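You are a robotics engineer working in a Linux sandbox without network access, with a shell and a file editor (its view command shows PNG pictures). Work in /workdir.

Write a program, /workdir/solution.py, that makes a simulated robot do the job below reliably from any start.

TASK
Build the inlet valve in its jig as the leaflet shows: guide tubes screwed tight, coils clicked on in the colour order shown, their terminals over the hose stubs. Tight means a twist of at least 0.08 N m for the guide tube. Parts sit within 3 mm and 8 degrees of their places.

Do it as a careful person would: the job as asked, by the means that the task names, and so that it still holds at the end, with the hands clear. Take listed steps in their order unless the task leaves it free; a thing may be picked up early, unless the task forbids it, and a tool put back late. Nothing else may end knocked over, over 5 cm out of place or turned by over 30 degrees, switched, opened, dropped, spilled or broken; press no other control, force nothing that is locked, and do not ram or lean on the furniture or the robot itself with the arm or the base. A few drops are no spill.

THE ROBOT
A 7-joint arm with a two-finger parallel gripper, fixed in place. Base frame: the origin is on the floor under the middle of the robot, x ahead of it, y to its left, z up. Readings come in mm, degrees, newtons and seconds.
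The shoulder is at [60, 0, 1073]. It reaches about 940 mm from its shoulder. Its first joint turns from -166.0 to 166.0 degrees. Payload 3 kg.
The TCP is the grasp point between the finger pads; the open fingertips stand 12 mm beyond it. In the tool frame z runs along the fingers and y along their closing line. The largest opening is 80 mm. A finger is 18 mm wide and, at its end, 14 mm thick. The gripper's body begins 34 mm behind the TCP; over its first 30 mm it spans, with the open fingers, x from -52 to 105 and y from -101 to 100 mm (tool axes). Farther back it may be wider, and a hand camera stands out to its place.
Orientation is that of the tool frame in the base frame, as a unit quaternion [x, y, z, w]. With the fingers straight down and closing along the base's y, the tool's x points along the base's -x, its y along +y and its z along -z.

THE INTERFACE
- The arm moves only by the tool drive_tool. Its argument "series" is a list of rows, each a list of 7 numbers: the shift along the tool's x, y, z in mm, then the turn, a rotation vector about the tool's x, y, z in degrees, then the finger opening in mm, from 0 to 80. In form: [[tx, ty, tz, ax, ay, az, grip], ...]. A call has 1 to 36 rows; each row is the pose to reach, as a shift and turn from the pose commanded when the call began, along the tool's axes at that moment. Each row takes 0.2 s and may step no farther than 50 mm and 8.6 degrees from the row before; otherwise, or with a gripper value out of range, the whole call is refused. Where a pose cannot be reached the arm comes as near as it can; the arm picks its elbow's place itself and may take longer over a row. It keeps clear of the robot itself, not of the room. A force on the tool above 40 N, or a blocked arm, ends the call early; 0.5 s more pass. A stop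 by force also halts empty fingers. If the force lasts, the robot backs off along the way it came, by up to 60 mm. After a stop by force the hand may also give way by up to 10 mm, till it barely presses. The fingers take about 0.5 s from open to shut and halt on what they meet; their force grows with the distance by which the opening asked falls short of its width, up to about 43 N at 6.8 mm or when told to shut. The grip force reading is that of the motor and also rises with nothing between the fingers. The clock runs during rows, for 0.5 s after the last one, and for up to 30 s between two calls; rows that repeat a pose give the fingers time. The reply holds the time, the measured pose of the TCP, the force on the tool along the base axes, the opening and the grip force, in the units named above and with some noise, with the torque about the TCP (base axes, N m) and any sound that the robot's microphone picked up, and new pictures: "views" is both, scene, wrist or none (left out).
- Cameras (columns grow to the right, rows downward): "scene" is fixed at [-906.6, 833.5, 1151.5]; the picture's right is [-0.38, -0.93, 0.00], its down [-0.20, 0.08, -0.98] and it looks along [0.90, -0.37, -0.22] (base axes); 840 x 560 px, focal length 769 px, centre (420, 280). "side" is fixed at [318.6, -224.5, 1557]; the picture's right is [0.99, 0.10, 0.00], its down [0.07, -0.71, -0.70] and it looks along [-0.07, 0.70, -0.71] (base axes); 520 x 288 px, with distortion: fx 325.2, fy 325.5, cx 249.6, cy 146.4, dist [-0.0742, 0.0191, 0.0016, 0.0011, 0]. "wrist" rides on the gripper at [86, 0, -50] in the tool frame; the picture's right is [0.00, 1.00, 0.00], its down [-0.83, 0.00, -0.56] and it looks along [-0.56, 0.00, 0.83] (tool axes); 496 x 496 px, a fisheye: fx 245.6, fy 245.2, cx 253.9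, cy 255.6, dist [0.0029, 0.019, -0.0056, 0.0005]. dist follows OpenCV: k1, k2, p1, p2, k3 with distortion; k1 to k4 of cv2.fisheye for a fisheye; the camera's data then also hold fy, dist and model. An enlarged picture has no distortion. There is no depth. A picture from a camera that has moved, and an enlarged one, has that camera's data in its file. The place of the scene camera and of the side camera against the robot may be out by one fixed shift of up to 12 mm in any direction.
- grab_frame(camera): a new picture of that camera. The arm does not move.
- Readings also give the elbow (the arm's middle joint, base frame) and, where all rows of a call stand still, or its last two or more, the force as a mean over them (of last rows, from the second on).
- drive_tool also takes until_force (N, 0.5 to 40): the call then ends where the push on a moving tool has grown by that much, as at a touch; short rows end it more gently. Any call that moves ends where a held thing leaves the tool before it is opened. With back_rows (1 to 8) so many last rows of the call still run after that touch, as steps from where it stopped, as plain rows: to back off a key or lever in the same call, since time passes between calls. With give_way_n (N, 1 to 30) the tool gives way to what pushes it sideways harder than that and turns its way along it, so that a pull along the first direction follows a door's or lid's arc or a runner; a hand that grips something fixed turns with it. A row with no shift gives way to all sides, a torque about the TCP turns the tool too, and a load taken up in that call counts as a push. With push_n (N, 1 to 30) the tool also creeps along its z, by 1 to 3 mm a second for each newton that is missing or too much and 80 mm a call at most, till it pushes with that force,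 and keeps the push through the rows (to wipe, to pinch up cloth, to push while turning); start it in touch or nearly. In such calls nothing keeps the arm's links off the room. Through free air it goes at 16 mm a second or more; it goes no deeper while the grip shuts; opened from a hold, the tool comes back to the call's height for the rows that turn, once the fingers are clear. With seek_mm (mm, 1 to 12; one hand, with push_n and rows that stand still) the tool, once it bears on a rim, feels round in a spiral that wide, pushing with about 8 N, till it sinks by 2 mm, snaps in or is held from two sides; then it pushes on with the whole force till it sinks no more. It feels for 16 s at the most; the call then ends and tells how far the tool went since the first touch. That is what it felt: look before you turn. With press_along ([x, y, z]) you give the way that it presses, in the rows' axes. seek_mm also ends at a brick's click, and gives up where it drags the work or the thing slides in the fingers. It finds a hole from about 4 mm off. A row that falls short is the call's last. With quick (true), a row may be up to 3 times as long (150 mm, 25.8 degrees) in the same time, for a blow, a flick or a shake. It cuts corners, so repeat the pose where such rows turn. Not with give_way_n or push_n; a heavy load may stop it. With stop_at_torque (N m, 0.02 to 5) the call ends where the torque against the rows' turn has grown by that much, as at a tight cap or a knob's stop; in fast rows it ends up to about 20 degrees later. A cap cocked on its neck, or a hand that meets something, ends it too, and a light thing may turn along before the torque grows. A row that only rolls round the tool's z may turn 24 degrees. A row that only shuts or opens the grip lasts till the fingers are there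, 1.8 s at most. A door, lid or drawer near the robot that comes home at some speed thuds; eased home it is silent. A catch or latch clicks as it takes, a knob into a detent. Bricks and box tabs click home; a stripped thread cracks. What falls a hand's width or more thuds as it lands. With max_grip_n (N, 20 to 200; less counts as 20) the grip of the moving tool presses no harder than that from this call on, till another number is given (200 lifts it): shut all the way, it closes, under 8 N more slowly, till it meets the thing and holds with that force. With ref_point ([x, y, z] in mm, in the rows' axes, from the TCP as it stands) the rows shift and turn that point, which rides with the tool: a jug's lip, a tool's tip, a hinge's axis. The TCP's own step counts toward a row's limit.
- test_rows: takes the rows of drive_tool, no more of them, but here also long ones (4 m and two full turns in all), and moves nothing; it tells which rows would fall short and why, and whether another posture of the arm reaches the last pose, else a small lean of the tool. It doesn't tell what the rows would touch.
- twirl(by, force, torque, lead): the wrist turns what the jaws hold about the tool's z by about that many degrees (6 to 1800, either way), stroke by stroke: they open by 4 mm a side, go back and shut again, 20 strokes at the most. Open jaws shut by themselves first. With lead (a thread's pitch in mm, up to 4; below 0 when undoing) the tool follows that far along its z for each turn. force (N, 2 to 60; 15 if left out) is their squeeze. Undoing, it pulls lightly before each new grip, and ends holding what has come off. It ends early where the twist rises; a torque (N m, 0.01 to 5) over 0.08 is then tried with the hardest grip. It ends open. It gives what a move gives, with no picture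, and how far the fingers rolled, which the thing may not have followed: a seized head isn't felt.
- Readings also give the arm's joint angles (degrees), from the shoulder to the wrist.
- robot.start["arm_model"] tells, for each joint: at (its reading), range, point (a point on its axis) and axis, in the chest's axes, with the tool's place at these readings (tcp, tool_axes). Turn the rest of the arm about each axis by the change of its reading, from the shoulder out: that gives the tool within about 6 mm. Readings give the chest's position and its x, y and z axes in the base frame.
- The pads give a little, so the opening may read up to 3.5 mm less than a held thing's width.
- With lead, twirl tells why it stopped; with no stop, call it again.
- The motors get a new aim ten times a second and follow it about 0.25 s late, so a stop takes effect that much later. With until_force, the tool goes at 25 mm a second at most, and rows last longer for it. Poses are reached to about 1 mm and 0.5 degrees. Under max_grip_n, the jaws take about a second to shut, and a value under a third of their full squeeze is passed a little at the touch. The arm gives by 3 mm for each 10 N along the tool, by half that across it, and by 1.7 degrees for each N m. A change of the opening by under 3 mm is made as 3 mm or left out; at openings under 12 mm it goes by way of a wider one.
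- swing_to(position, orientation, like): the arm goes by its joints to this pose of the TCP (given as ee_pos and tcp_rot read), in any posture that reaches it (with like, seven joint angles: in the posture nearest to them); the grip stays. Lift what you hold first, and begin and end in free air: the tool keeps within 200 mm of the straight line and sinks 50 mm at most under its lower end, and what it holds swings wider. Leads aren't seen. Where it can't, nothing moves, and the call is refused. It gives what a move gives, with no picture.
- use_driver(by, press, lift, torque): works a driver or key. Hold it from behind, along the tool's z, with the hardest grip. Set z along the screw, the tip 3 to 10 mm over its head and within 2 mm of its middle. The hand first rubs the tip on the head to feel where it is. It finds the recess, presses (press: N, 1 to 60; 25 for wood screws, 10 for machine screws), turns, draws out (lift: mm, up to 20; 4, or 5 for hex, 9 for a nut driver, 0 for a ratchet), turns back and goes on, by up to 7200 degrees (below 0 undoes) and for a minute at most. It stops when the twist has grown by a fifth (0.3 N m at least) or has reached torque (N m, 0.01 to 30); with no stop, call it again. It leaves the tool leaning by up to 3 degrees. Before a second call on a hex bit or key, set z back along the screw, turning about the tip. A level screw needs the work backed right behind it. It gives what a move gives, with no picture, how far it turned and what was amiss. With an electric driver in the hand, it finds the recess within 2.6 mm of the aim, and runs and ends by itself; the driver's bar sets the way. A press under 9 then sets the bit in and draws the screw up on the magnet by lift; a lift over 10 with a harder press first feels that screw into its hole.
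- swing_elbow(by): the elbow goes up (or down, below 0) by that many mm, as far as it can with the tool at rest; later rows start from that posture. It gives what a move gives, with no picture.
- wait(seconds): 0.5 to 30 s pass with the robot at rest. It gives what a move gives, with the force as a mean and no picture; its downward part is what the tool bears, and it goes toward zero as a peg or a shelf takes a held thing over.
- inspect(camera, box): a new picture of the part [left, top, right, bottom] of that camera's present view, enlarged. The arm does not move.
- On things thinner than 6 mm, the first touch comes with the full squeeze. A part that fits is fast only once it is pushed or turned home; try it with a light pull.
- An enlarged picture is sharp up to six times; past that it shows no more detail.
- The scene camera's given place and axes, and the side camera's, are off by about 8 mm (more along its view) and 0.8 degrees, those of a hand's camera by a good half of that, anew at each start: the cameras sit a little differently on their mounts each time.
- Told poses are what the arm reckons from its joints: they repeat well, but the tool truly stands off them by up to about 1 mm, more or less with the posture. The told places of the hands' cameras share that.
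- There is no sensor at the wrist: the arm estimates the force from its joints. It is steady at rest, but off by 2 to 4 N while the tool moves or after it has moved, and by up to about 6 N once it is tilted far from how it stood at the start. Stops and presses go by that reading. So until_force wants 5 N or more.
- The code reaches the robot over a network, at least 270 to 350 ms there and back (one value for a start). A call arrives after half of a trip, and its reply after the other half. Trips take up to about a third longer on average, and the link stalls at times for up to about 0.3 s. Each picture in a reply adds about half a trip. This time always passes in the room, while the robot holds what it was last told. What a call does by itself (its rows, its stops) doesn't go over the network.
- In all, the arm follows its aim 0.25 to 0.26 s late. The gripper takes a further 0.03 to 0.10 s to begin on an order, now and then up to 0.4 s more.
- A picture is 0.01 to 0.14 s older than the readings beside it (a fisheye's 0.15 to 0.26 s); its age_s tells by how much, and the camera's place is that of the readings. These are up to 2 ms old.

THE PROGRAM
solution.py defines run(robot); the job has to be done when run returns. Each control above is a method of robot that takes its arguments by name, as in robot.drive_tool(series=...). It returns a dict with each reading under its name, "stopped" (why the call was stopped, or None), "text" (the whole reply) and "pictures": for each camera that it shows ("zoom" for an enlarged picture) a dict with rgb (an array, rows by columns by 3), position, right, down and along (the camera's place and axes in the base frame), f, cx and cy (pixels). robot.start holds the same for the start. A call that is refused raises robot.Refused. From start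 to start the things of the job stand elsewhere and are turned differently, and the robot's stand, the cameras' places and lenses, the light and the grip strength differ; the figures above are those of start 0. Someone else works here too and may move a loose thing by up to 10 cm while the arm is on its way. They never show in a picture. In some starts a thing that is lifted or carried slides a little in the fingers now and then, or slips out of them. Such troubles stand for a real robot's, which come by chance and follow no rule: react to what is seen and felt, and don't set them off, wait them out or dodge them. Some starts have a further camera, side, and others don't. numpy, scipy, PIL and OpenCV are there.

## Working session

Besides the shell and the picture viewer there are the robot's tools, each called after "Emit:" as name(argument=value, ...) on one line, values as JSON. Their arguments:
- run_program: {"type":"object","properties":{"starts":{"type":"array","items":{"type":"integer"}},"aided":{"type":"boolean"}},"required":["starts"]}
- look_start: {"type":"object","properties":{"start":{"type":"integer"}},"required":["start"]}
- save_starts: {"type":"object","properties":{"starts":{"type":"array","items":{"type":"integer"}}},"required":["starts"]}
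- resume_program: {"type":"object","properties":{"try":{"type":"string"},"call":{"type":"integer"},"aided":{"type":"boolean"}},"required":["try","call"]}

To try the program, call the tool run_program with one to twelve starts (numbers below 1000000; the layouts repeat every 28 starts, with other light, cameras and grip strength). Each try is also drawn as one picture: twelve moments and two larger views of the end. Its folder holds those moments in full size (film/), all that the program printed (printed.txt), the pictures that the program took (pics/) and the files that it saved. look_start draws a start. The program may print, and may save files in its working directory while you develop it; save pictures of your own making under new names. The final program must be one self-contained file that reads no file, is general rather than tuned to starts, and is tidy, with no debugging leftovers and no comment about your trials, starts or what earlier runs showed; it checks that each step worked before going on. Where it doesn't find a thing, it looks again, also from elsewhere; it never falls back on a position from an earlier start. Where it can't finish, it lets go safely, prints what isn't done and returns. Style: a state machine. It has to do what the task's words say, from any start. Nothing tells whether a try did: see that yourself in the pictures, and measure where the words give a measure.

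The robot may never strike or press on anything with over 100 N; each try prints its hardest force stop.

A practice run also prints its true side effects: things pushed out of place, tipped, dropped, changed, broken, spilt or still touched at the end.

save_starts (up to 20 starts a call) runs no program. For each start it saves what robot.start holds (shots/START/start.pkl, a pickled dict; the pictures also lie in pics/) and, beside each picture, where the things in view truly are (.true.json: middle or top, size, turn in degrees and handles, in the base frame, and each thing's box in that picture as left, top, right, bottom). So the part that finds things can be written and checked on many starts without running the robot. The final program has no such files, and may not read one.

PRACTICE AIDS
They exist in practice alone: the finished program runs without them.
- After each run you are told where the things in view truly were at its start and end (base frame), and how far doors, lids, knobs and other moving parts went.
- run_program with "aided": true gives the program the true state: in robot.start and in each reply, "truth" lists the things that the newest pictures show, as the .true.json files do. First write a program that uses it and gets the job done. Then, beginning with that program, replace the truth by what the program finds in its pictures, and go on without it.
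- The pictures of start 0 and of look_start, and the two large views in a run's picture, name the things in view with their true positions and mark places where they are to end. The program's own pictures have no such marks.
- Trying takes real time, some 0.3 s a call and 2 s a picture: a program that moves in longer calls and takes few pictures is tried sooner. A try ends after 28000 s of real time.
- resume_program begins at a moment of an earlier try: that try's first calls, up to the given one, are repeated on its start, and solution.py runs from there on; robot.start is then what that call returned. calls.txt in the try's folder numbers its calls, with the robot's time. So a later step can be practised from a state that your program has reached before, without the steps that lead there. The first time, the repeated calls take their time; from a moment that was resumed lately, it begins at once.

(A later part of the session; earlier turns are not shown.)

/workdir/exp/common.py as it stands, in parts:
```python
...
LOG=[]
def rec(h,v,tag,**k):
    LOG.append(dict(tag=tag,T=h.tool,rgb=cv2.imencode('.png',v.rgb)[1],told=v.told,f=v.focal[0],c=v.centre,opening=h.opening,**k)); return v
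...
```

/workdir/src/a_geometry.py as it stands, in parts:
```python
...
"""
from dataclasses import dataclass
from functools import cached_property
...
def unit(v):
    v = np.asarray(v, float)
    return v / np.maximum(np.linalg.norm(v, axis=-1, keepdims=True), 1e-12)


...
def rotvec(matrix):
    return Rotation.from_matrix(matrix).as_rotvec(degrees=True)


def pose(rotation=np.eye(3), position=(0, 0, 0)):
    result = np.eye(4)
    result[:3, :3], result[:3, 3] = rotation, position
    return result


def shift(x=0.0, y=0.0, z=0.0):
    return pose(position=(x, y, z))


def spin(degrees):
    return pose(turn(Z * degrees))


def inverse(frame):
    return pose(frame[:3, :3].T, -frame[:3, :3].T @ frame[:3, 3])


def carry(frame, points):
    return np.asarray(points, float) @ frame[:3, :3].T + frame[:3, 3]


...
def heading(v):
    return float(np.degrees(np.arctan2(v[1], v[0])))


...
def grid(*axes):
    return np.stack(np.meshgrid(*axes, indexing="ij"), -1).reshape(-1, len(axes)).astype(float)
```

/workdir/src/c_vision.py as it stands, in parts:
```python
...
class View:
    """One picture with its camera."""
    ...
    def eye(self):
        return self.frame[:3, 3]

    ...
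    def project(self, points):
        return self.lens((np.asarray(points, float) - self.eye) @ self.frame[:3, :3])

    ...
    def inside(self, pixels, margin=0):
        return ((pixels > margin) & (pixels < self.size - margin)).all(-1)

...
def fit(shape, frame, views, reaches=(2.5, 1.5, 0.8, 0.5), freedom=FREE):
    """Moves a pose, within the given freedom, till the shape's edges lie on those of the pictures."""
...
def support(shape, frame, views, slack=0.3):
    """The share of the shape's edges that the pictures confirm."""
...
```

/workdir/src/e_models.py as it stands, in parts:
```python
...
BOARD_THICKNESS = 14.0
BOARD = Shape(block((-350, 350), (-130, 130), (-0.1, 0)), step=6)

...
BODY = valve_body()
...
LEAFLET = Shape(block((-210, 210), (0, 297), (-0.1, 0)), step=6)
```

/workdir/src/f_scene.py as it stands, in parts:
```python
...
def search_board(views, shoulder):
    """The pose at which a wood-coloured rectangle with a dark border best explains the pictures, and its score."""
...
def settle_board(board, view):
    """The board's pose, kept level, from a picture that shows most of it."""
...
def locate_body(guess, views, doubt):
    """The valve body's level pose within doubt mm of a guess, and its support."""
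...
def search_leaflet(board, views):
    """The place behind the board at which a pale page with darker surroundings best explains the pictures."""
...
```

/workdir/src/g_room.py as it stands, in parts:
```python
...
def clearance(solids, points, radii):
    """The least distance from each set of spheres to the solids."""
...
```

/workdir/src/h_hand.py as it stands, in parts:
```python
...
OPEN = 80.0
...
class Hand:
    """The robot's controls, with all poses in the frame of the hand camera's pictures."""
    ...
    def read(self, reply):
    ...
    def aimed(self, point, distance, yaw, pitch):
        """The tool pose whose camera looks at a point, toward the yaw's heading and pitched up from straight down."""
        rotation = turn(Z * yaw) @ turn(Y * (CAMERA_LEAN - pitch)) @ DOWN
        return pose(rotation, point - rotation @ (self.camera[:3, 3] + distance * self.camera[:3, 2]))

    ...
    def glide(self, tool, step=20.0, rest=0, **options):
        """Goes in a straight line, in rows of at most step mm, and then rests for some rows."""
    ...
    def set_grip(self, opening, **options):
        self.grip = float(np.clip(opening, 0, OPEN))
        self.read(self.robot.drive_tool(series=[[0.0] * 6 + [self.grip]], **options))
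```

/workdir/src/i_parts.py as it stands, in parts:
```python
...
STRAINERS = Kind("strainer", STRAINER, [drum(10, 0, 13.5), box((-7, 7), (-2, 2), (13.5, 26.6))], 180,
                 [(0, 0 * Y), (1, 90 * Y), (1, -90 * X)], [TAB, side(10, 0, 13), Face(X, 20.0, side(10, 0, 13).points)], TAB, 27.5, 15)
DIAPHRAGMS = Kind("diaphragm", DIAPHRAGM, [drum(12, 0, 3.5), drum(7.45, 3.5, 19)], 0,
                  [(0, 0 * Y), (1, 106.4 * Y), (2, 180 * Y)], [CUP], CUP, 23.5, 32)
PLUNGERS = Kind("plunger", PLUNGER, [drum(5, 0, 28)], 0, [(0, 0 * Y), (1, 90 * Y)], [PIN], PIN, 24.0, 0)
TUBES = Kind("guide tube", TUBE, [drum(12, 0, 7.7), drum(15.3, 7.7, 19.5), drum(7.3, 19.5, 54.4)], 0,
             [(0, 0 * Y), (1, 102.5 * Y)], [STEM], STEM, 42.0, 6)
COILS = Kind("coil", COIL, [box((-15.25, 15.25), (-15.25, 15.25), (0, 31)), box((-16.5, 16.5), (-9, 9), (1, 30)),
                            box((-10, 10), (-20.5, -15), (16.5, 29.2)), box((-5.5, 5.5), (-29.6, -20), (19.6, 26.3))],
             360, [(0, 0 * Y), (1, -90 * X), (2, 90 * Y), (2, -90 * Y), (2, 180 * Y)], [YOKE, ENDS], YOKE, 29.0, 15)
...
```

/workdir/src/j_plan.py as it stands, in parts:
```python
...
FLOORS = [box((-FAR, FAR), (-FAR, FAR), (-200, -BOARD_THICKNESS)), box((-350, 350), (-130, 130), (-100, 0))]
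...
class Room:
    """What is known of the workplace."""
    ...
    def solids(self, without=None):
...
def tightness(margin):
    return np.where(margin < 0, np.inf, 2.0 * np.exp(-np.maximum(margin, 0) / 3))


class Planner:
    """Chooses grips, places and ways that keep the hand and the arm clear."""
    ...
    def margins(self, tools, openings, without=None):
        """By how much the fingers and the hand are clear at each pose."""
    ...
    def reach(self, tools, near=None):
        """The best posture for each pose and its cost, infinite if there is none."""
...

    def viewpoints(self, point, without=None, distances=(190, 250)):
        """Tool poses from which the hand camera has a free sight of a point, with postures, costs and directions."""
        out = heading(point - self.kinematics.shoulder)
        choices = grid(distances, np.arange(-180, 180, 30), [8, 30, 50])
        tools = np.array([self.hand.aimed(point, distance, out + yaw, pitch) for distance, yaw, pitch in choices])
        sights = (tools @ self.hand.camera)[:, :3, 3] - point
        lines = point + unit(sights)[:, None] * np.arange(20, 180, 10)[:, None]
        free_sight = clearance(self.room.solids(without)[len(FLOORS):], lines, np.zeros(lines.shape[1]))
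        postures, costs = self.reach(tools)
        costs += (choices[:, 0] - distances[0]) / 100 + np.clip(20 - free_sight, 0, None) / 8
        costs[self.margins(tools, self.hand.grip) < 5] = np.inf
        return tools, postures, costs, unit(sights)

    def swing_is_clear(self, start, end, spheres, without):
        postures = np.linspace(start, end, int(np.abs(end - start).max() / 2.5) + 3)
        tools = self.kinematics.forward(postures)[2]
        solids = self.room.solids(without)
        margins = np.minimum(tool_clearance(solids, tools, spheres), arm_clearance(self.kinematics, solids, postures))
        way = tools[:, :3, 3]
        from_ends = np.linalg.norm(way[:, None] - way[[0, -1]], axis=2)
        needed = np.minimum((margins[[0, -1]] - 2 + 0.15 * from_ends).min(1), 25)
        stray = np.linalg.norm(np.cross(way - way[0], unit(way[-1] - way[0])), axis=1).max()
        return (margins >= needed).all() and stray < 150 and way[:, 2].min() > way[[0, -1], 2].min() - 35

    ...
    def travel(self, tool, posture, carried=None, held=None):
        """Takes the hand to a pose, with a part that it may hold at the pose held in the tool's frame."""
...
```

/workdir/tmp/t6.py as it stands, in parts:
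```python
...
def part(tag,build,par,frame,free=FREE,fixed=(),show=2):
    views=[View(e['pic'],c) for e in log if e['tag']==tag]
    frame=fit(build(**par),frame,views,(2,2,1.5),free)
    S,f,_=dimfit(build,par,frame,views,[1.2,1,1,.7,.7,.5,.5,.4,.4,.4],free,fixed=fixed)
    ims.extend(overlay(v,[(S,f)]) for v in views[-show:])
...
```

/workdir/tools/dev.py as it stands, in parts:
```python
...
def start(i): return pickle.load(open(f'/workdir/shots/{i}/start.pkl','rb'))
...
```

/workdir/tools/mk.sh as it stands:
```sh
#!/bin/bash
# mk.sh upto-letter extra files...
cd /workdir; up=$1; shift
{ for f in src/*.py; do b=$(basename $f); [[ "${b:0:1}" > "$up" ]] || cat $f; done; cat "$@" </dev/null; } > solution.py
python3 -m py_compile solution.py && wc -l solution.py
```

Emit:
resume_program(try="013_start28", call=137, aided=true)

```text
start 28: the program ran to its end; ended at 406 s after 18 calls; force stops 0; side effects: none; picture: runs/014_start28/film.png
truly, at the start (base frame, mm): diaphragm middle [391.0, 439.0, 764.0], turned 43.0 degrees; plunger middle [63.0, 595.0, 768.0], turned -82.0 degrees; diaphragm middle [178.0, 395.0, 764.0], turned -111.0 degrees; plunger middle [240.0, 552.0, 768.0], turned -30.0 degrees; diaphragm middle [183.0, 675.0, 764.0], turned 22.0 degrees; plunger middle [115.0, 457.0, 768.0], turned -166.0 degrees; inlet strainer middle [15.0, 715.0, 767.0], turned -97.0 degrees; guide tube middle [420.0, 194.0, 767.0], turned 8.0 degrees; red coil middle [320.0, 483.0, 769.0], turned 46.0 degrees; guide tube middle [189.0, 317.0, 759.0], turned -124.0 degrees; blue coil middle [267.0, 294.0, 769.0], turned 170.0 degrees; guide tube middle [361.0, 255.0, 767.0], turned -124.0 degrees; green coil middle [545.0, 209.0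, 755.0], turned 59.0 degrees; inlet valve body middle [241.0, 453.0, 778.0], turned -45.0 degrees; inlet valve board middle [247.0, 460.0, 751.0], turned -45.0 degrees
truly, at the end (base frame, mm): diaphragm middle [391.0, 439.0, 764.0], turned 43.0 degrees; plunger middle [63.0, 595.0, 768.0], turned -82.0 degrees; diaphragm middle [230.0, 477.0, 786.0], turned -128.0 degrees; plunger middle [230.0, 477.0, 802.0], turned -38.0 degrees; diaphragm middle [183.0, 675.0, 764.0], turned 22.0 degrees; plunger middle [115.0, 457.0, 768.0], turned -166.0 degrees; inlet strainer middle [195.0, 512.0, 801.0], turned -40.0 degrees; guide tube middle [420.0, 192.0, 767.0], turned -22.0 degrees; red coil middle [320.0, 483.0, 769.0], turned 46.0 degrees; guide tube middle [230.0, 477.0, 808.0], turned 170.0 degrees; blue coil middle [267.0, 294.0, 769.0], turned 170.0 degrees; guide tube middle [363.0, 253.0, 767.0], turned -92.0 degrees; green coil middle [545.0, 209.0, 755.0], turned 59.0 degrees; inlet valve body middle [241.0, 453.0, 778.0], turned -45.0 degrees; inlet valve board middle [247.0, 460.0, 751.0], turned -45.0 degrees; inlet valve leaflet middle [430.0, 688.0, 873.0], turned -36.0 degrees
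truly, parts that move: first clear tape length turns from 0 (shut) to 140 (open) degrees: -0 at the start, -0 to -0 on the way, -0 at the end
[('diaphrag', -128.0, [230.0, 477.0, 786.0]), ('plunger', -39.0, [230.0, 477.0, 802.0]), ('guide tu', 176.0, [230.0, 477.0, 808.0]), ('inlet va', -45.0, [241.0, 453.0, 778.0]), ('inlet va', -45.0, [248.0, 460.0, 751.0])]
0.1 294.4 1.0 2 the twist at the wrist rose to the torque asked for None [('diaphrag', -128.0, [230.0, 477.0, 786.0]), ('plunger', -39.0, [230.0, 477.0, 802.0]), ('guide tu', 170.0, [230.0, 477.0, 808.0]), ('inlet va', -45.0, [241.0, 453.0, 778.0]), ('inlet va', -45.0, [248.0, 460.0, 751.0])]
0.13 306.1 0.0 2 the twist at the wrist rose to the torque asked for None [('diaphrag', -128.0, [230.0, 477.0, 786.0]), ('plunger', -38.0, [230.0, 477.0, 802.0]), ('guide tu', 170.0, [230.0, 477.0, 808.0]), ('inlet va', -45.0, [241.0, 453.0, 778.0]), ('inlet va', -45.0, [248.0, 460.0, 751.0])]
0.16 318.9 23.0 2 the twist at the wrist rose to the torque asked for None [('diaphrag', -128.0, [230.0, 477.0, 786.0]), ('plunger', -39.0, [230.0, 477.0, 802.0]), ('guide tu', 170.0, [230.0, 477.0, 808.0]), ('inlet va', -45.0, [241.0, 453.0, 778.0]), ('inlet va', -45.0, [248.0, 460.0, 751.0])]
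0.2 328.5 90.0 2 None None [('diaphrag', -128.0, [229.0, 478.0, 786.0]), ('plunger', -39.0, [229.0, 477.0, 802.0]), ('guide tu', 170.0, [229.0, 477.0, 808.0]), ('inlet va', -45.0, [241.0, 453.0, 778.0]), ('inlet va', -45.0, [247.0, 460.0, 751.0])]
0.25 345.1 90.0 2 None None [('diaphrag', -128.0, [230.0, 478.0, 786.0]), ('plunger', -38.0, [230.0, 478.0, 802.0]), ('guide tu', 170.0, [230.0, 477.0, 808.0]), ('inlet va', -45.0, [241.0, 454.0, 778.0]), ('inlet va', -45.0, [247.0, 460.0, 751.0])]
0.3 367.2 90.0 4 None None [('diaphrag', -128.0, [230.0, 477.0, 786.0]), ('plunger', -38.0, [230.0, 477.0, 802.0]), ('guide tu', 170.0, [230.0, 477.0, 808.0]), ('inlet va', -45.0, [242.0, 453.0, 778.0]), ('inlet va', -45.0, [247.0, 460.0, 751.0])]
0.4 385.9 90.0 2 None None [('diaphrag', -128.0, [230.0, 477.0, 786.0]), ('plunger', -37.0, [230.0, 477.0, 802.0]), ('guide tu', 170.0, [230.0, 477.0, 808.0]), ('inlet va', -45.0, [242.0, 453.0, 778.0]), ('inlet va', -45.0, [247.0, 460.0, 751.0])]
0.5 405.7 90.0 2 None None [('diaphrag', -128.0, [230.0, 477.0, 786.0]), ('plunger', -38.0, [230.0, 477.0, 802.0]), ('guide tu', 170.0, [230.0, 477.0, 808.0]), ('inlet va', -45.0, [241.0, 453.0, 778.0]), ('inlet va', -45.0, [247.0, 460.0, 751.0])]
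```

```bash
cd /workdir && cat > exp/e8.py <<'E'

def run(robot):
    robot.start['pictures']=robot.grab_frame(camera='wrist')['pictures']
    h=Hand(robot)
    def yaw():
        th=robot.grab_frame(camera='wrist')['truth']
        if isinstance(th,dict): th=[t for v in th.values() for t in (v['things'] if isinstance(v,dict) else v)]
        return [(t['yaw']) for t in th if np.hypot(t['centre'][0]-235,t['centre'][1]-465)<20 and 'tube' in t['name']]
    h.set_grip(0,max_grip_n=200); print(h.reply['grip_force'],h.reply['torque'])
    a=0
    for d in [2]*9+[-2]*16+[-10]*2+[10]*2+[2]*16:
        h.glide(h.aim@spin(d),rest=1); a+=d; print(a,round(heading(h.tool[:3,0]),1),h.reply['torque'][2],yaw(),end=' | ')
    h.set_grip(30)
E
tools/mk.sh k exp/common.py exp/e8.py
```

```text
1399 solution.py
```

Emit:
resume_program(try="013_start28", call=137, aided=true)

```text
start 28: the program ran to its end; ended at 360 s after 93 calls; force stops 0; side effects: none; picture: runs/015_start28/film.png
truly, at the start (base frame, mm): diaphragm middle [391.0, 439.0, 764.0], turned 43.0 degrees; plunger middle [63.0, 595.0, 768.0], turned -82.0 degrees; diaphragm middle [178.0, 395.0, 764.0], turned -111.0 degrees; plunger middle [240.0, 552.0, 768.0], turned -30.0 degrees; diaphragm middle [183.0, 675.0, 764.0], turned 22.0 degrees; plunger middle [115.0, 457.0, 768.0], turned -166.0 degrees; inlet strainer middle [15.0, 715.0, 767.0], turned -97.0 degrees; guide tube middle [420.0, 194.0, 767.0], turned 8.0 degrees; red coil middle [320.0, 483.0, 769.0], turned 46.0 degrees; guide tube middle [189.0, 317.0, 759.0], turned -124.0 degrees; blue coil middle [267.0, 294.0, 769.0], turned 170.0 degrees; guide tube middle [361.0, 255.0, 767.0], turned -124.0 degrees;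 green coil middle [545.0, 209.0, 755.0], turned 59.0 degrees; inlet valve body middle [241.0, 453.0, 778.0], turned -45.0 degrees; inlet valve board middle [247.0, 460.0, 751.0], turned -45.0 degrees
truly, at the end (base frame, mm): diaphragm middle [391.0, 439.0, 764.0], turned 43.0 degrees; plunger middle [63.0, 595.0, 768.0], turned -82.0 degrees; diaphragm middle [183.0, 675.0, 764.0], turned 22.0 degrees; plunger middle [115.0, 457.0, 768.0], turned -166.0 degrees; inlet strainer middle [195.0, 512.0, 801.0], turned -45.0 degrees; guide tube middle [420.0, 192.0, 767.0], turned -22.0 degrees; red coil middle [320.0, 483.0, 769.0], turned 46.0 degrees; guide tube middle [230.0, 477.0, 808.0], turned 171.0 degrees; blue coil middle [267.0, 295.0, 769.0], turned 170.0 degrees; guide tube middle [363.0, 254.0, 767.0], turned -92.0 degrees; green coil middle [545.0, 209.0, 755.0], turned 59.0 degrees; inlet valve body middle [241.0, 453.0, 778.0], turned -45.0 degrees; inlet valve board middle [248.0, 460.0, 751.0], turned -45.0 degrees; inlet valve leaflet middle [430.0, 688.0, 873.0], turned -36.0 degrees
40.3 [-0.31, 0.12, -0.09]
2 -68.7 -0.02 [174.0] | 4 -71.0 -0.04 [172.0] | 6 -73.0 -0.01 [170.0] | 8 -74.7 0.14 [169.0] | 10 -76.9 0.16 [169.0] | 12 -78.7 0.14 [169.0] | 14 -80.7 0.14 [169.0] | 16 -83.0 0.05 [170.0] | 18 -84.9 -0.01 [170.0] | 16 -83.7 -0.26 [171.0] | 14 -81.4 -0.23 [173.0] | 12 -79.5 -0.19 [175.0] | 10 -77.5 -0.23 [177.0] | 8 -75.7 -0.26 [179.0] | 6 -73.5 -0.2 [-179.0] | 4 -71.4 -0.16 [-177.0] | 2 -69.4 -0.21 [-175.0] | 0 -67.4 -0.14 [-173.0] | -2 -65.4 -0.21 [-171.0] | -4 -63.2 -0.13 [-169.0] | -6 -61.5 -0.1 [-167.0] | -8 -59.2 0.01 [-165.0] | -10 -57.2 0.02 [-163.0] | -12 -55.2 -0.03 [-161.0] | -14 -53.3 0.02 [-159.0] | -24 -43.2 -0.01 [-149.0] |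 -34 -33.2 -0.09 [-139.0] | -24 -43.2 -0.12 [-149.0] | -14 -53.2 -0.15 [-159.0] | -12 -55.0 -0.14 [-160.0] | -10 -57.0 -0.12 [-162.0] | -8 -59.0 -0.14 [-164.0] | -6 -61.3 -0.19 [-167.0] | -4 -63.1 -0.08 [-168.0] | -2 -65.0 -0.11 [-170.0] | 0 -67.0 -0.12 [-172.0] | 2 -68.9 -0.08 [-174.0] | 4 -71.0 -0.01 [-176.0] | 6 -73.2 0.0 [-178.0] | 8 -75.2 -0.03 [-180.0] | 10 -77.1 -0.01 [178.0] | 12 -79.1 0.02 [177.0] | 14 -81.2 0.0 [175.0] | 16 -83.0 0.01 [173.0] | 18 -85.1 -0.04 [171.0] |
```

```bash
cd /workdir && df -h /workdir | tail -1; du -sh runs; python3 - <<'E'
s=open('src/j_plan.py').read()
old=s[s.index('    def viewpoints('):s.index('    def swing_is_clear')]
new='''    def viewpoints(self, point, distance, without=None):
        """Tool poses from which the hand camera has a free sight of a point, with postures, costs and directions."""
        out = heading(point - self.kinematics.shoulder)
        choices = grid([distance, 1.3 * distance], np.arange(-180, 180, 30), [8, 22, 36, 50])
        tools = np.array([self.hand.aimed(point, far, out + yaw, pitch) for far, yaw, pitch in choices])
        sights = unit((tools @ self.hand.camera)[:, :3, 3] - point)
        lines = point + sights[:, None] * np.arange(20, distance, 10)[:, None]
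        free_sight = clearance(self.room.solids(without)[len(FLOORS):], lines, np.zeros(lines.shape[1]))
        postures, costs = self.reach(tools)
        costs += 0.6 * (choices[:, 0] > distance) + np.clip(20 - free_sight, 0, None) / 8 + (choices[:, 2] / 70) ** 2
        costs[self.margins(tools, self.hand.grip) < 5] = np.inf
        return tools, postures, costs, sights

'''
s=s.replace(old,new)
open('src/j_plan.py','w').write(s)
E
cat > src/l_eyes.py <<'E'
# ---------------------------------------------------------------------------------------------------------------------
# Looking about
# ---------------------------------------------------------------------------------------------------------------------

CALIBRATION_SIGHTS = ((0, 55, 260), (0, 34, 200), (0, 2, 220), (-80, 34, 210), (80, 34, 210), (170, 30, 220))
PANEL = np.array([157.0, 70.0, 0.0])


class Eyes:
    """Takes the hand camera to places and looks."""

    def __init__(self, hand, room, planner):
        self.hand, self.room, self.planner = hand, room, planner

    def look(self, point, radius, without=None):
        """A picture of a place, knowing what may hide things in it."""
        view = self.hand.look(point, radius)
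        view.blockers += [(part.kind.shape, part.frame) for part in self.room.parts
                          if part is not without and view.inside(view.project(part.middle), -150)]
        view.blockers += [(BODY, self.room.body), (SLAB, self.room.board)]
        return view

    def go_to_sight(self, point, distance, yaw, pitch):
        """Points the camera at a place from about the given side; tells whether it got there."""
        out = heading(self.room.board[:3, 1])
        changes = grid([0, 20, -20, 40, -40], [0, 10, -10])
        tools = np.array([self.hand.aimed(point, distance, out + yaw + a, pitch + b) for a, b in changes])
        postures, costs = self.planner.reach(tools)
        costs += np.abs(changes).sum(1) / 10 + tightness(self.planner.margins(tools, OPEN) - 8)
        for k in np.argsort(costs)[:min(3, np.isfinite(costs).sum())]:
            with suppress(NoWay):
                self.planner.travel(tools[k], postures[k])
                return True
        return False

    def views(self, point, radius, distance, count, without=None, shun=()):
        """Pictures of a place from directions well apart, and away from those of the shunned views."""
        tools, postures, costs, sights = self.planner.viewpoints(point, distance, without)
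        views = []
        while len(views) < count:
            total = costs + np.abs(postures - self.hand.posture).max(1) / 200
            for others, apart, weight in ((views, 38, 0.25), (shun, 30, 0.1)):
                for view in others:
                    total += weight * np.maximum(apart - np.degrees(np.arccos(sights @ unit(view.eye - point) - 1e-6)), 0)
            k = total.argmin()
            if np.isinf(total[k]):
                break
            costs[k] = np.inf
            with suppress(NoWay):
                self.planner.travel(tools[k], postures[k])
                views.append(self.look(point, radius, without))
        return views

    def find_body(self, yaw, pitch):
        """Finds the board's edges and the valve body from above; tells whether the body showed."""
        room = self.room
        if not self.go_to_sight(room.board[:3, 3], 400, yaw, pitch):
            return False
        board = settle_board(room.board, self.hand.look(room.board[:3, 3], 520))
        board, score = locate_body(board, [self.hand.look(carry(board, BODY.middle), 130)], 14)
        if score > 0.4:
            room.board = room.body = board
        return score > 0.4

    def find_leaflet(self, yaw):
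        """Finds the leaflet's pose; gives the picture in which it showed, or None."""
        board = self.room.board
        if not self.go_to_sight(carry(board, [0, 260, 130]), 430, yaw, 52):
            return None
        view = self.hand.look(carry(board, [0, 250, 110]), 420)
        leaflet = fit(LEAFLET, search_leaflet(board, [view]), [view], (14, 10, 6, 4, 2))
        if support(LEAFLET, leaflet, [view], 1.5) < 0.55:
            return None
        self.room.leaflet = leaflet
        return view

    def calibrate(self):
        """Finds how the hand camera sits, from sights of the valve body; tells whether they agree."""
        hand, room = self.hand, self.room
        views, frames = [], []
        for yaw, pitch, distance in CALIBRATION_SIGHTS:
            if self.go_to_sight(carry(room.body, BODY.middle), distance, yaw, pitch):
                view = hand.look(carry(room.body, BODY.middle), 115)
                frame, score = locate_body(room.body, [view], 24 if yaw else 14)
                if score > 0.4:
                    views.append(view)
                    frames.append(frame)
        if len(views) < 4:
            return False
        rows = np.concatenate([np.c_[np.eye(3), -view.frame[:3, :3]] for view in views])
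        solution = np.linalg.lstsq(rows, np.concatenate([frame[:3, 3] for frame in frames]), rcond=None)[0]
        correction = hand.correction @ shift(*solution[3:])
        for view in views:
            view.frame = view.told @ correction
        body = pose(frames[1][:3, :3], solution[:3])
        body, hand.correction = calibrate(BODY, body, views, correction, (3, 2, 1.2, 0.8, 0.5))
        room.board = room.body = body
        return min(support(BODY, body, [view]) for view in views) > 0.35


E
sed -i 's/^from dataclasses import dataclass$/from contextlib import suppress\nfrom dataclasses import dataclass/' src/a_geometry.py
sed -i 's/^BOARD = Shape(block((-350, 350), (-130, 130), (-0.1, 0)), step=6)/&\nSLAB = Shape(block((-350, 350), (-130, 130), (-BOARD_THICKNESS, -1)), step=400)/' src/e_models.py
cat > exp/e9.py <<'E'

KINDS={'strainer':STRAINERS,'diaphragm':DIAPHRAGMS,'plunger':PLUNGERS,'tube':TUBES,'coil':COILS}
TAG=['x']; _look=Hand.look
def look(self,point,radius):
    v=_look(self,point,radius); rec(self,v,TAG[0],point=np.array(point)); return v
Hand.look=look
def run(robot):
    h=Hand(robot); th=robot.start['truth']
    if isinstance(th,dict): th=[t for v in th.values() for t in (v['things'] if isinstance(v,dict) else v)]
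    th=list({(t['name'],tuple(t['centre'])):t for t in th}.values())
    B,sc=search_board([View(p) for p in robot.start['pictures'].values()],h.kinematics.shoulder)
    room=Room(B); P=Planner(h,room); E=Eyes(h,room,P)
    try:
        TAG[0]='body'; a=E.find_body(0,12)
        TAG[0]='leaf'; v=E.find_leaflet(0)
        TAG[0]='cal'; c=E.calibrate()
        v.frame=v.told@h.correction; room.leaflet=fit(LEAFLET,search_leaflet(room.board,[v]),[v],(14,10,6,4,2))
        print('ok',a,c,room.board[:3,3]-h.bias,heading(room.board[:3,0]),h.correction[:3,3],rotvec(h.correction[:3,:3]),'leaf',(inverse(room.board)@room.leaflet)[:3,3])
        TAG[0]='panel'
        if E.go_to_sight(carry(room.leaflet,PANEL),330,0,50): h.look(carry(room.leaflet,PANEL),70)
        for i,x in enumerate((-344,-172,0,172,344)):
            for y in (-92,102)[::1-2*(i%2)]:
                TAG[0]=f'tile {x} {y}'; vs=E.views(carry(room.board,[x,y,0]),150,340,2)
                if len(vs)<2: print('few',x,y)
        for i,t in sorted(enumerate(th),key=lambda e:carry(inverse(room.board),e[1]['centre'])[0],reverse=True):
            for n,k in KINDS.items():
                if n in t['name']:
                    TAG[0]=f'part {i}'; E.views(np.array(t['centre'],float),k.shape.radius+25,190,2)
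        print('shunned',np.array(P.shunned))
    finally:
        pickle.dump(dict(log=LOG,B=room.board,L=room.leaflet,correction=h.correction,bias=h.bias,truth=th),open('log.pkl','wb'))
E
tools/mk.sh l exp/common.py exp/e9.py
```

```text
/dev/vda        252G  1.9G   80G   3% /
360M	runs
1519 solution.py
```

Emit:
run_program(starts=[28,29,30,31], aided=true)

```text
start 28: the program ran to its end; ended at 164 s after 111 calls; force stops 0; side effects: none; picture: runs/016_start28/film.png
truly, at the start (base frame, mm): diaphragm middle [391.0, 439.0, 764.0], turned 43.0 degrees; plunger middle [63.0, 595.0, 768.0], turned -82.0 degrees; diaphragm middle [178.0, 395.0, 764.0], turned -111.0 degrees; plunger middle [240.0, 552.0, 768.0], turned -30.0 degrees; diaphragm middle [183.0, 675.0, 764.0], turned 22.0 degrees; plunger middle [115.0, 457.0, 768.0], turned -166.0 degrees; inlet strainer middle [15.0, 715.0, 767.0], turned -97.0 degrees; guide tube middle [420.0, 194.0, 767.0], turned 8.0 degrees; red coil middle [320.0, 483.0, 769.0], turned 46.0 degrees; guide tube middle [189.0, 317.0, 759.0], turned -124.0 degrees; blue coil middle [267.0, 294.0, 769.0], turned 170.0 degrees; guide tube middle [361.0, 255.0, 767.0], turned -124.0 degrees; green coil middle [545.0, 209.0, 755.0], turned 59.0 degrees; inlet valve body middle [241.0, 453.0, 778.0], turned -45.0 degrees; inlet valve board middle [247.0, 460.0, 751.0], turned -45.0 degrees
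truly, at the end (base frame, mm): diaphragm middle [391.0, 439.0, 764.0], turned 43.0 degrees; plunger middle [63.0, 595.0, 768.0], turned -82.0 degrees; diaphragm middle [178.0, 395.0, 764.0], turned -111.0 degrees; plunger middle [240.0, 552.0, 768.0], turned -30.0 degrees; diaphragm middle [183.0, 675.0, 764.0], turned 22.0 degrees; plunger middle [115.0, 457.0, 768.0], turned -166.0 degrees; inlet strainer middle [15.0, 715.0, 767.0], turned -97.0 degrees; guide tube middle [420.0, 194.0, 767.0], turned 8.0 degrees; red coil middle [320.0, 483.0, 769.0], turned 46.0 degrees; guide tube middle [189.0, 317.0, 759.0], turned -124.0 degrees; blue coil middle [267.0, 294.0, 769.0], turned 170.0 degrees; guide tube middle [361.0, 255.0, 767.0], turned -124.0 degrees; green coil middle [545.0, 209.0, 755.0], turned 59.0 degrees; inlet valve body middle [241.0, 453.0, 778.0], turned -45.0 degrees; inlet valve board middle [247.0, 460.0, 751.0], turned -45.0 degrees; inlet valve leaflet middle [430.0, 688.0, 873.0], turned -36.0 degrees
truly, parts that move: first clear tape length turns from 0 (shut) to 140 (open) degrees: -0 at the start, -0 to -0 on the way, -0 at the end; orange gun brake knob turns from 0 (shut) to 180 (open) degrees: 0 at the start, 0 to 0 on the way, 0 at the end; orange gun hub turns from 0 (shut) to 360 (open) degrees: -0 at the start, -0 to -0 on the way, -0 at the end
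ok True True [248.04 460.14 753.32] -45.12065152486643 [ 4.94 -6.28  3.17] [0.44 0.09 0.21] leaf [-15.66 186.56   1.57]
shunned []

start 29: the program ran to its end; ended at 167 s after 112 calls; force stops 0; side effects: none; picture: runs/016_start29/film.png
truly, at the start (base frame, mm): diaphragm middle [130.0, 427.0, 764.0], turned -120.0 degrees; plunger middle [122.0, 530.0, 768.0], turned 61.0 degrees; diaphragm middle [85.0, 444.0, 764.0], turned -172.0 degrees; plunger middle [39.0, 763.0, 754.0], turned 160.0 degrees; diaphragm middle [320.0, 494.0, 764.0], turned 141.0 degrees; plunger middle [175.0, 690.0, 768.0], turned 15.0 degrees; inlet strainer middle [61.0, 513.0, 767.0], turned 123.0 degrees; guide tube middle [452.0, 158.0, 760.0], turned -56.0 degrees; red coil middle [420.0, 301.0, 769.0], turned 28.0 degrees; guide tube middle [464.0, 236.0, 767.0], turned 26.0 degrees; blue coil middle [326.0, 139.0, 756.0], turned -77.0 degrees; guide tube middle [389.0, 251.0, 767.0], turned 23.0 degrees; green coil middle [588.0, 331.0, 761.0], turned 94.0 degrees; inlet valve body middle [241.0, 454.0, 778.0], turned -45.0 degrees; inlet valve board middle [247.0, 460.0, 751.0], turned -45.0 degrees
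truly, at the end (base frame, mm): diaphragm middle [130.0, 427.0, 764.0], turned -120.0 degrees; plunger middle [122.0, 530.0, 768.0], turned 61.0 degrees; diaphragm middle [85.0, 444.0, 764.0], turned -172.0 degrees; plunger middle [39.0, 763.0, 754.0], turned 160.0 degrees; diaphragm middle [320.0, 494.0, 764.0], turned 141.0 degrees; plunger middle [175.0, 690.0, 768.0], turned 15.0 degrees; inlet strainer middle [61.0, 513.0, 767.0], turned 123.0 degrees; guide tube middle [452.0, 158.0, 760.0], turned -56.0 degrees; red coil middle [420.0, 301.0, 769.0], turned 28.0 degrees; guide tube middle [464.0, 236.0, 767.0], turned 26.0 degrees; blue coil middle [326.0, 139.0, 756.0], turned -77.0 degrees; guide tube middle [389.0, 251.0, 767.0], turned 23.0 degrees; green coil middle [588.0, 331.0, 761.0], turned 94.0 degrees; inlet valve leaflet middle [341.0, 735.0, 873.0], turned -49.0 degrees; inlet valve body middle [241.0, 454.0, 778.0], turned -45.0 degrees; inlet valve board middle [247.0, 460.0, 751.0], turned -45.0 degrees
truly, parts that move: orange gun brake knob turns from 0 (shut) to 180 (open) degrees: 0 at the start, 0 to 0 on the way, 0 at the end; orange gun hub turns from 0 (shut) to 360 (open) degrees: -0 at the start, -0 to -0 on the way, -0 at the end
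ok True True [247.18 459.64 753.48] -44.877130318668655 [-1.6   1.8  -0.71] [-0.12 -0.35 -0.34] leaf [-133.1   159.97   -1.99]
shunned []

start 30: the program ran to its end; ended at 169 s after 111 calls; force stops 0; side effects: none; picture: runs/016_start30/film.png
truly, at the start (base frame, mm): diaphragm middle [383.0, 291.0, 764.0], turned 121.0 degrees; plunger middle [587.0, 528.0, 768.0], turned -57.0 degrees; diaphragm middle [570.0, 354.0, 764.0], turned -148.0 degrees; plunger middle [400.0, 460.0, 768.0], turned 97.0 degrees; diaphragm middle [505.0, 615.0, 750.0], turned 86.0 degrees; plunger middle [392.0, 336.0, 768.0], turned 2.0 degrees; inlet strainer middle [352.0, 162.0, 753.0], turned -42.0 degrees; guide tube middle [471.0, 5.0, 767.0], turned -158.0 degrees; red coil middle [569.0, 227.0, 769.0], turned 21.0 degrees; guide tube middle [498.0, -139.0, 753.0], turned -167.0 degrees; blue coil middle [370.0, -21.0, 769.0], turned -103.0 degrees; guide tube middle [393.0, 105.0, 767.0], turned 5.0 degrees; green coil middle [414.0, 398.0, 769.0], turned 62.0 degrees; inlet valve body middle [491.0, 250.0, 778.0], turned -90.0 degrees; inlet valve board middle [500.0, 250.0, 751.0], turned -90.0 degrees; inlet valve leaflet middle [768.0, 317.0, 873.0], turned -92.0 degrees
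truly, at the end (base frame, mm): diaphragm middle [383.0, 291.0, 764.0], turned 121.0 degrees; plunger middle [587.0, 528.0, 768.0], turned -57.0 degrees; diaphragm middle [570.0, 354.0, 764.0], turned -148.0 degrees; plunger middle [400.0, 460.0, 768.0], turned 97.0 degrees; diaphragm middle [505.0, 615.0, 750.0], turned 86.0 degrees; plunger middle [392.0, 336.0, 768.0], turned 2.0 degrees; inlet strainer middle [352.0, 162.0, 753.0], turned -42.0 degrees; guide tube middle [471.0, 5.0, 767.0], turned -158.0 degrees; red coil middle [569.0, 227.0, 769.0], turned 21.0 degrees; guide tube middle [498.0, -139.0, 753.0], turned -167.0 degrees; blue coil middle [370.0, -21.0, 769.0], turned -103.0 degrees; guide tube middle [393.0, 105.0, 767.0], turned 5.0 degrees; green coil middle [414.0, 398.0, 769.0], turned 62.0 degrees; inlet valve body middle [491.0, 250.0, 778.0], turned -90.0 degrees; inlet valve board middle [500.0, 250.0, 751.0], turned -90.0 degrees; inlet valve leaflet middle [768.0, 317.0, 873.0], turned -92.0 degrees
truly, parts that move: orange gun brake knob turns from 0 (shut) to 180 (open) degrees: 0 at the start, 0 to 0 on the way, 0 at the end; orange gun hub turns from 0 (shut) to 360 (open) degrees: -0 at the start, -0 to -0 on the way, -0 at the end
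ok True True [499.67 250.24 753.37] -89.6448986162382 [ 1.76 -1.42 -5.9 ] [ 0.1  -0.13 -0.8 ] leaf [-68.85 165.25  -0.48]
shunned []

start 31: the program ran to its end; ended at 165 s after 111 calls; force stops 0; side effects: none; picture: runs/016_start31/film.png
truly, at the start (base frame, mm): diaphragm middle [427.0, 624.0, 764.0], turned -116.0 degrees; plunger middle [557.0, 455.0, 768.0], turned -109.0 degrees; diaphragm middle [374.0, 535.0, 763.0], turned -145.0 degrees; plunger middle [356.0, 421.0, 745.0], turned -87.0 degrees; diaphragm middle [397.0, 359.0, 764.0], turned 51.0 degrees; plunger middle [488.0, 657.0, 754.0], turned -177.0 degrees; inlet strainer middle [547.0, 638.0, 767.0], turned 54.0 degrees; guide tube middle [618.0, 206.0, 766.0], turned 15.0 degrees; red coil middle [547.0, 144.0, 769.0], turned 48.0 degrees; guide tube middle [586.0, -62.0, 759.0], turned -105.0 degrees; blue coil middle [493.0, 57.0, 769.0], turned 0.0 degrees; guide tube middle [517.0, -2.0, 767.0], turned -139.0 degrees; green coil middle [598.0, 291.0, 769.0], turned 47.0 degrees; inlet valve body middle [491.0, 300.0, 778.0], turned -90.0 degrees; inlet valve board middle [500.0, 300.0, 751.0], turned -90.0 degrees; inlet valve leaflet middle [771.0, 401.0, 873.0], turned -92.0 degrees
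truly, at the end (base frame, mm): diaphragm middle [427.0, 624.0, 764.0], turned -116.0 degrees; plunger middle [557.0, 455.0, 768.0], turned -109.0 degrees; diaphragm middle [374.0, 535.0, 763.0], turned -145.0 degrees; plunger middle [356.0, 421.0, 745.0], turned -87.0 degrees; diaphragm middle [397.0, 359.0, 764.0], turned 51.0 degrees; plunger middle [488.0, 657.0, 754.0], turned -177.0 degrees; inlet strainer middle [547.0, 638.0, 767.0], turned 54.0 degrees; guide tube middle [618.0, 206.0, 766.0], turned 15.0 degrees; red coil middle [547.0, 144.0, 769.0], turned 48.0 degrees; guide tube middle [586.0, -62.0, 759.0], turned -105.0 degrees; blue coil middle [493.0, 57.0, 769.0], turned 0.0 degrees; guide tube middle [517.0, -2.0, 767.0], turned -139.0 degrees; green coil middle [598.0, 291.0, 769.0], turned 47.0 degrees; inlet valve body middle [491.0, 300.0, 778.0], turned -90.0 degrees; inlet valve board middle [500.0, 300.0, 751.0], turned -90.0 degrees; inlet valve leaflet middle [771.0, 401.0, 873.0], turned -92.0 degrees
truly, parts that move: orange gun brake knob turns from 0 (shut) to 180 (open) degrees: 0 at the start, 0 to 0 on the way, 0 at the end; orange gun hub turns from 0 (shut) to 360 (open) degrees: -0 at the start, -0 to -0 on the way, -0 at the end
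ok True True [501.22 299.83 753.68] -89.96707456937824 [-3.74 -2.33  6.55] [-0.4  -0.42 -0.52] leaf [-102.15  168.28    0.15]
shunned []
```

```bash
cd /workdir; du -sh runs/016*
```

```text
41M	runs/016_start28
47M	runs/016_start29
37M	runs/016_start30
39M	runs/016_start31
```

```bash
cd /workdir; ls; ls src exp tools; wc -l src/*; cat tools/mk.sh
```

```text
__pycache__
exp
pics
runs
shots
solution.py
src
start0
tmp
tools
exp:
base.py
common.py
e1.py
e2.py
e3.py
e4.py
e5.py
e6.py
e7.py
e8.py
e9.py
h1.py

src:
a_geometry.py
b_shapes.py
c_vision.py
d_kin.py
e_models.py
f_scene.py
g_room.py
h_hand.py
i_parts.py
j_plan.py
k_sight.py
l_eyes.py

tools:
dev.py
dims.py
logmont.py
mk.sh
mont.py
stats.py
   97 src/a_geometry.py
   92 src/b_shapes.py
  252 src/c_vision.py
   79 src/d_kin.py
   47 src/e_models.py
   94 src/f_scene.py
  104 src/g_room.py
  106 src/h_hand.py
  167 src/i_parts.py
  254 src/j_plan.py
   65 src/k_sight.py
  100 src/l_eyes.py
 1457 total
#!/bin/bash
# mk.sh upto-letter extra files...
cd /workdir; up=$1; shift
{ for f in src/*.py; do b=$(basename $f); [[ "${b:0:1}" > "$up" ]] || cat $f; done; cat "$@" </dev/null; } > solution.py
python3 -m py_compile solution.py && wc -l solution.py
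```

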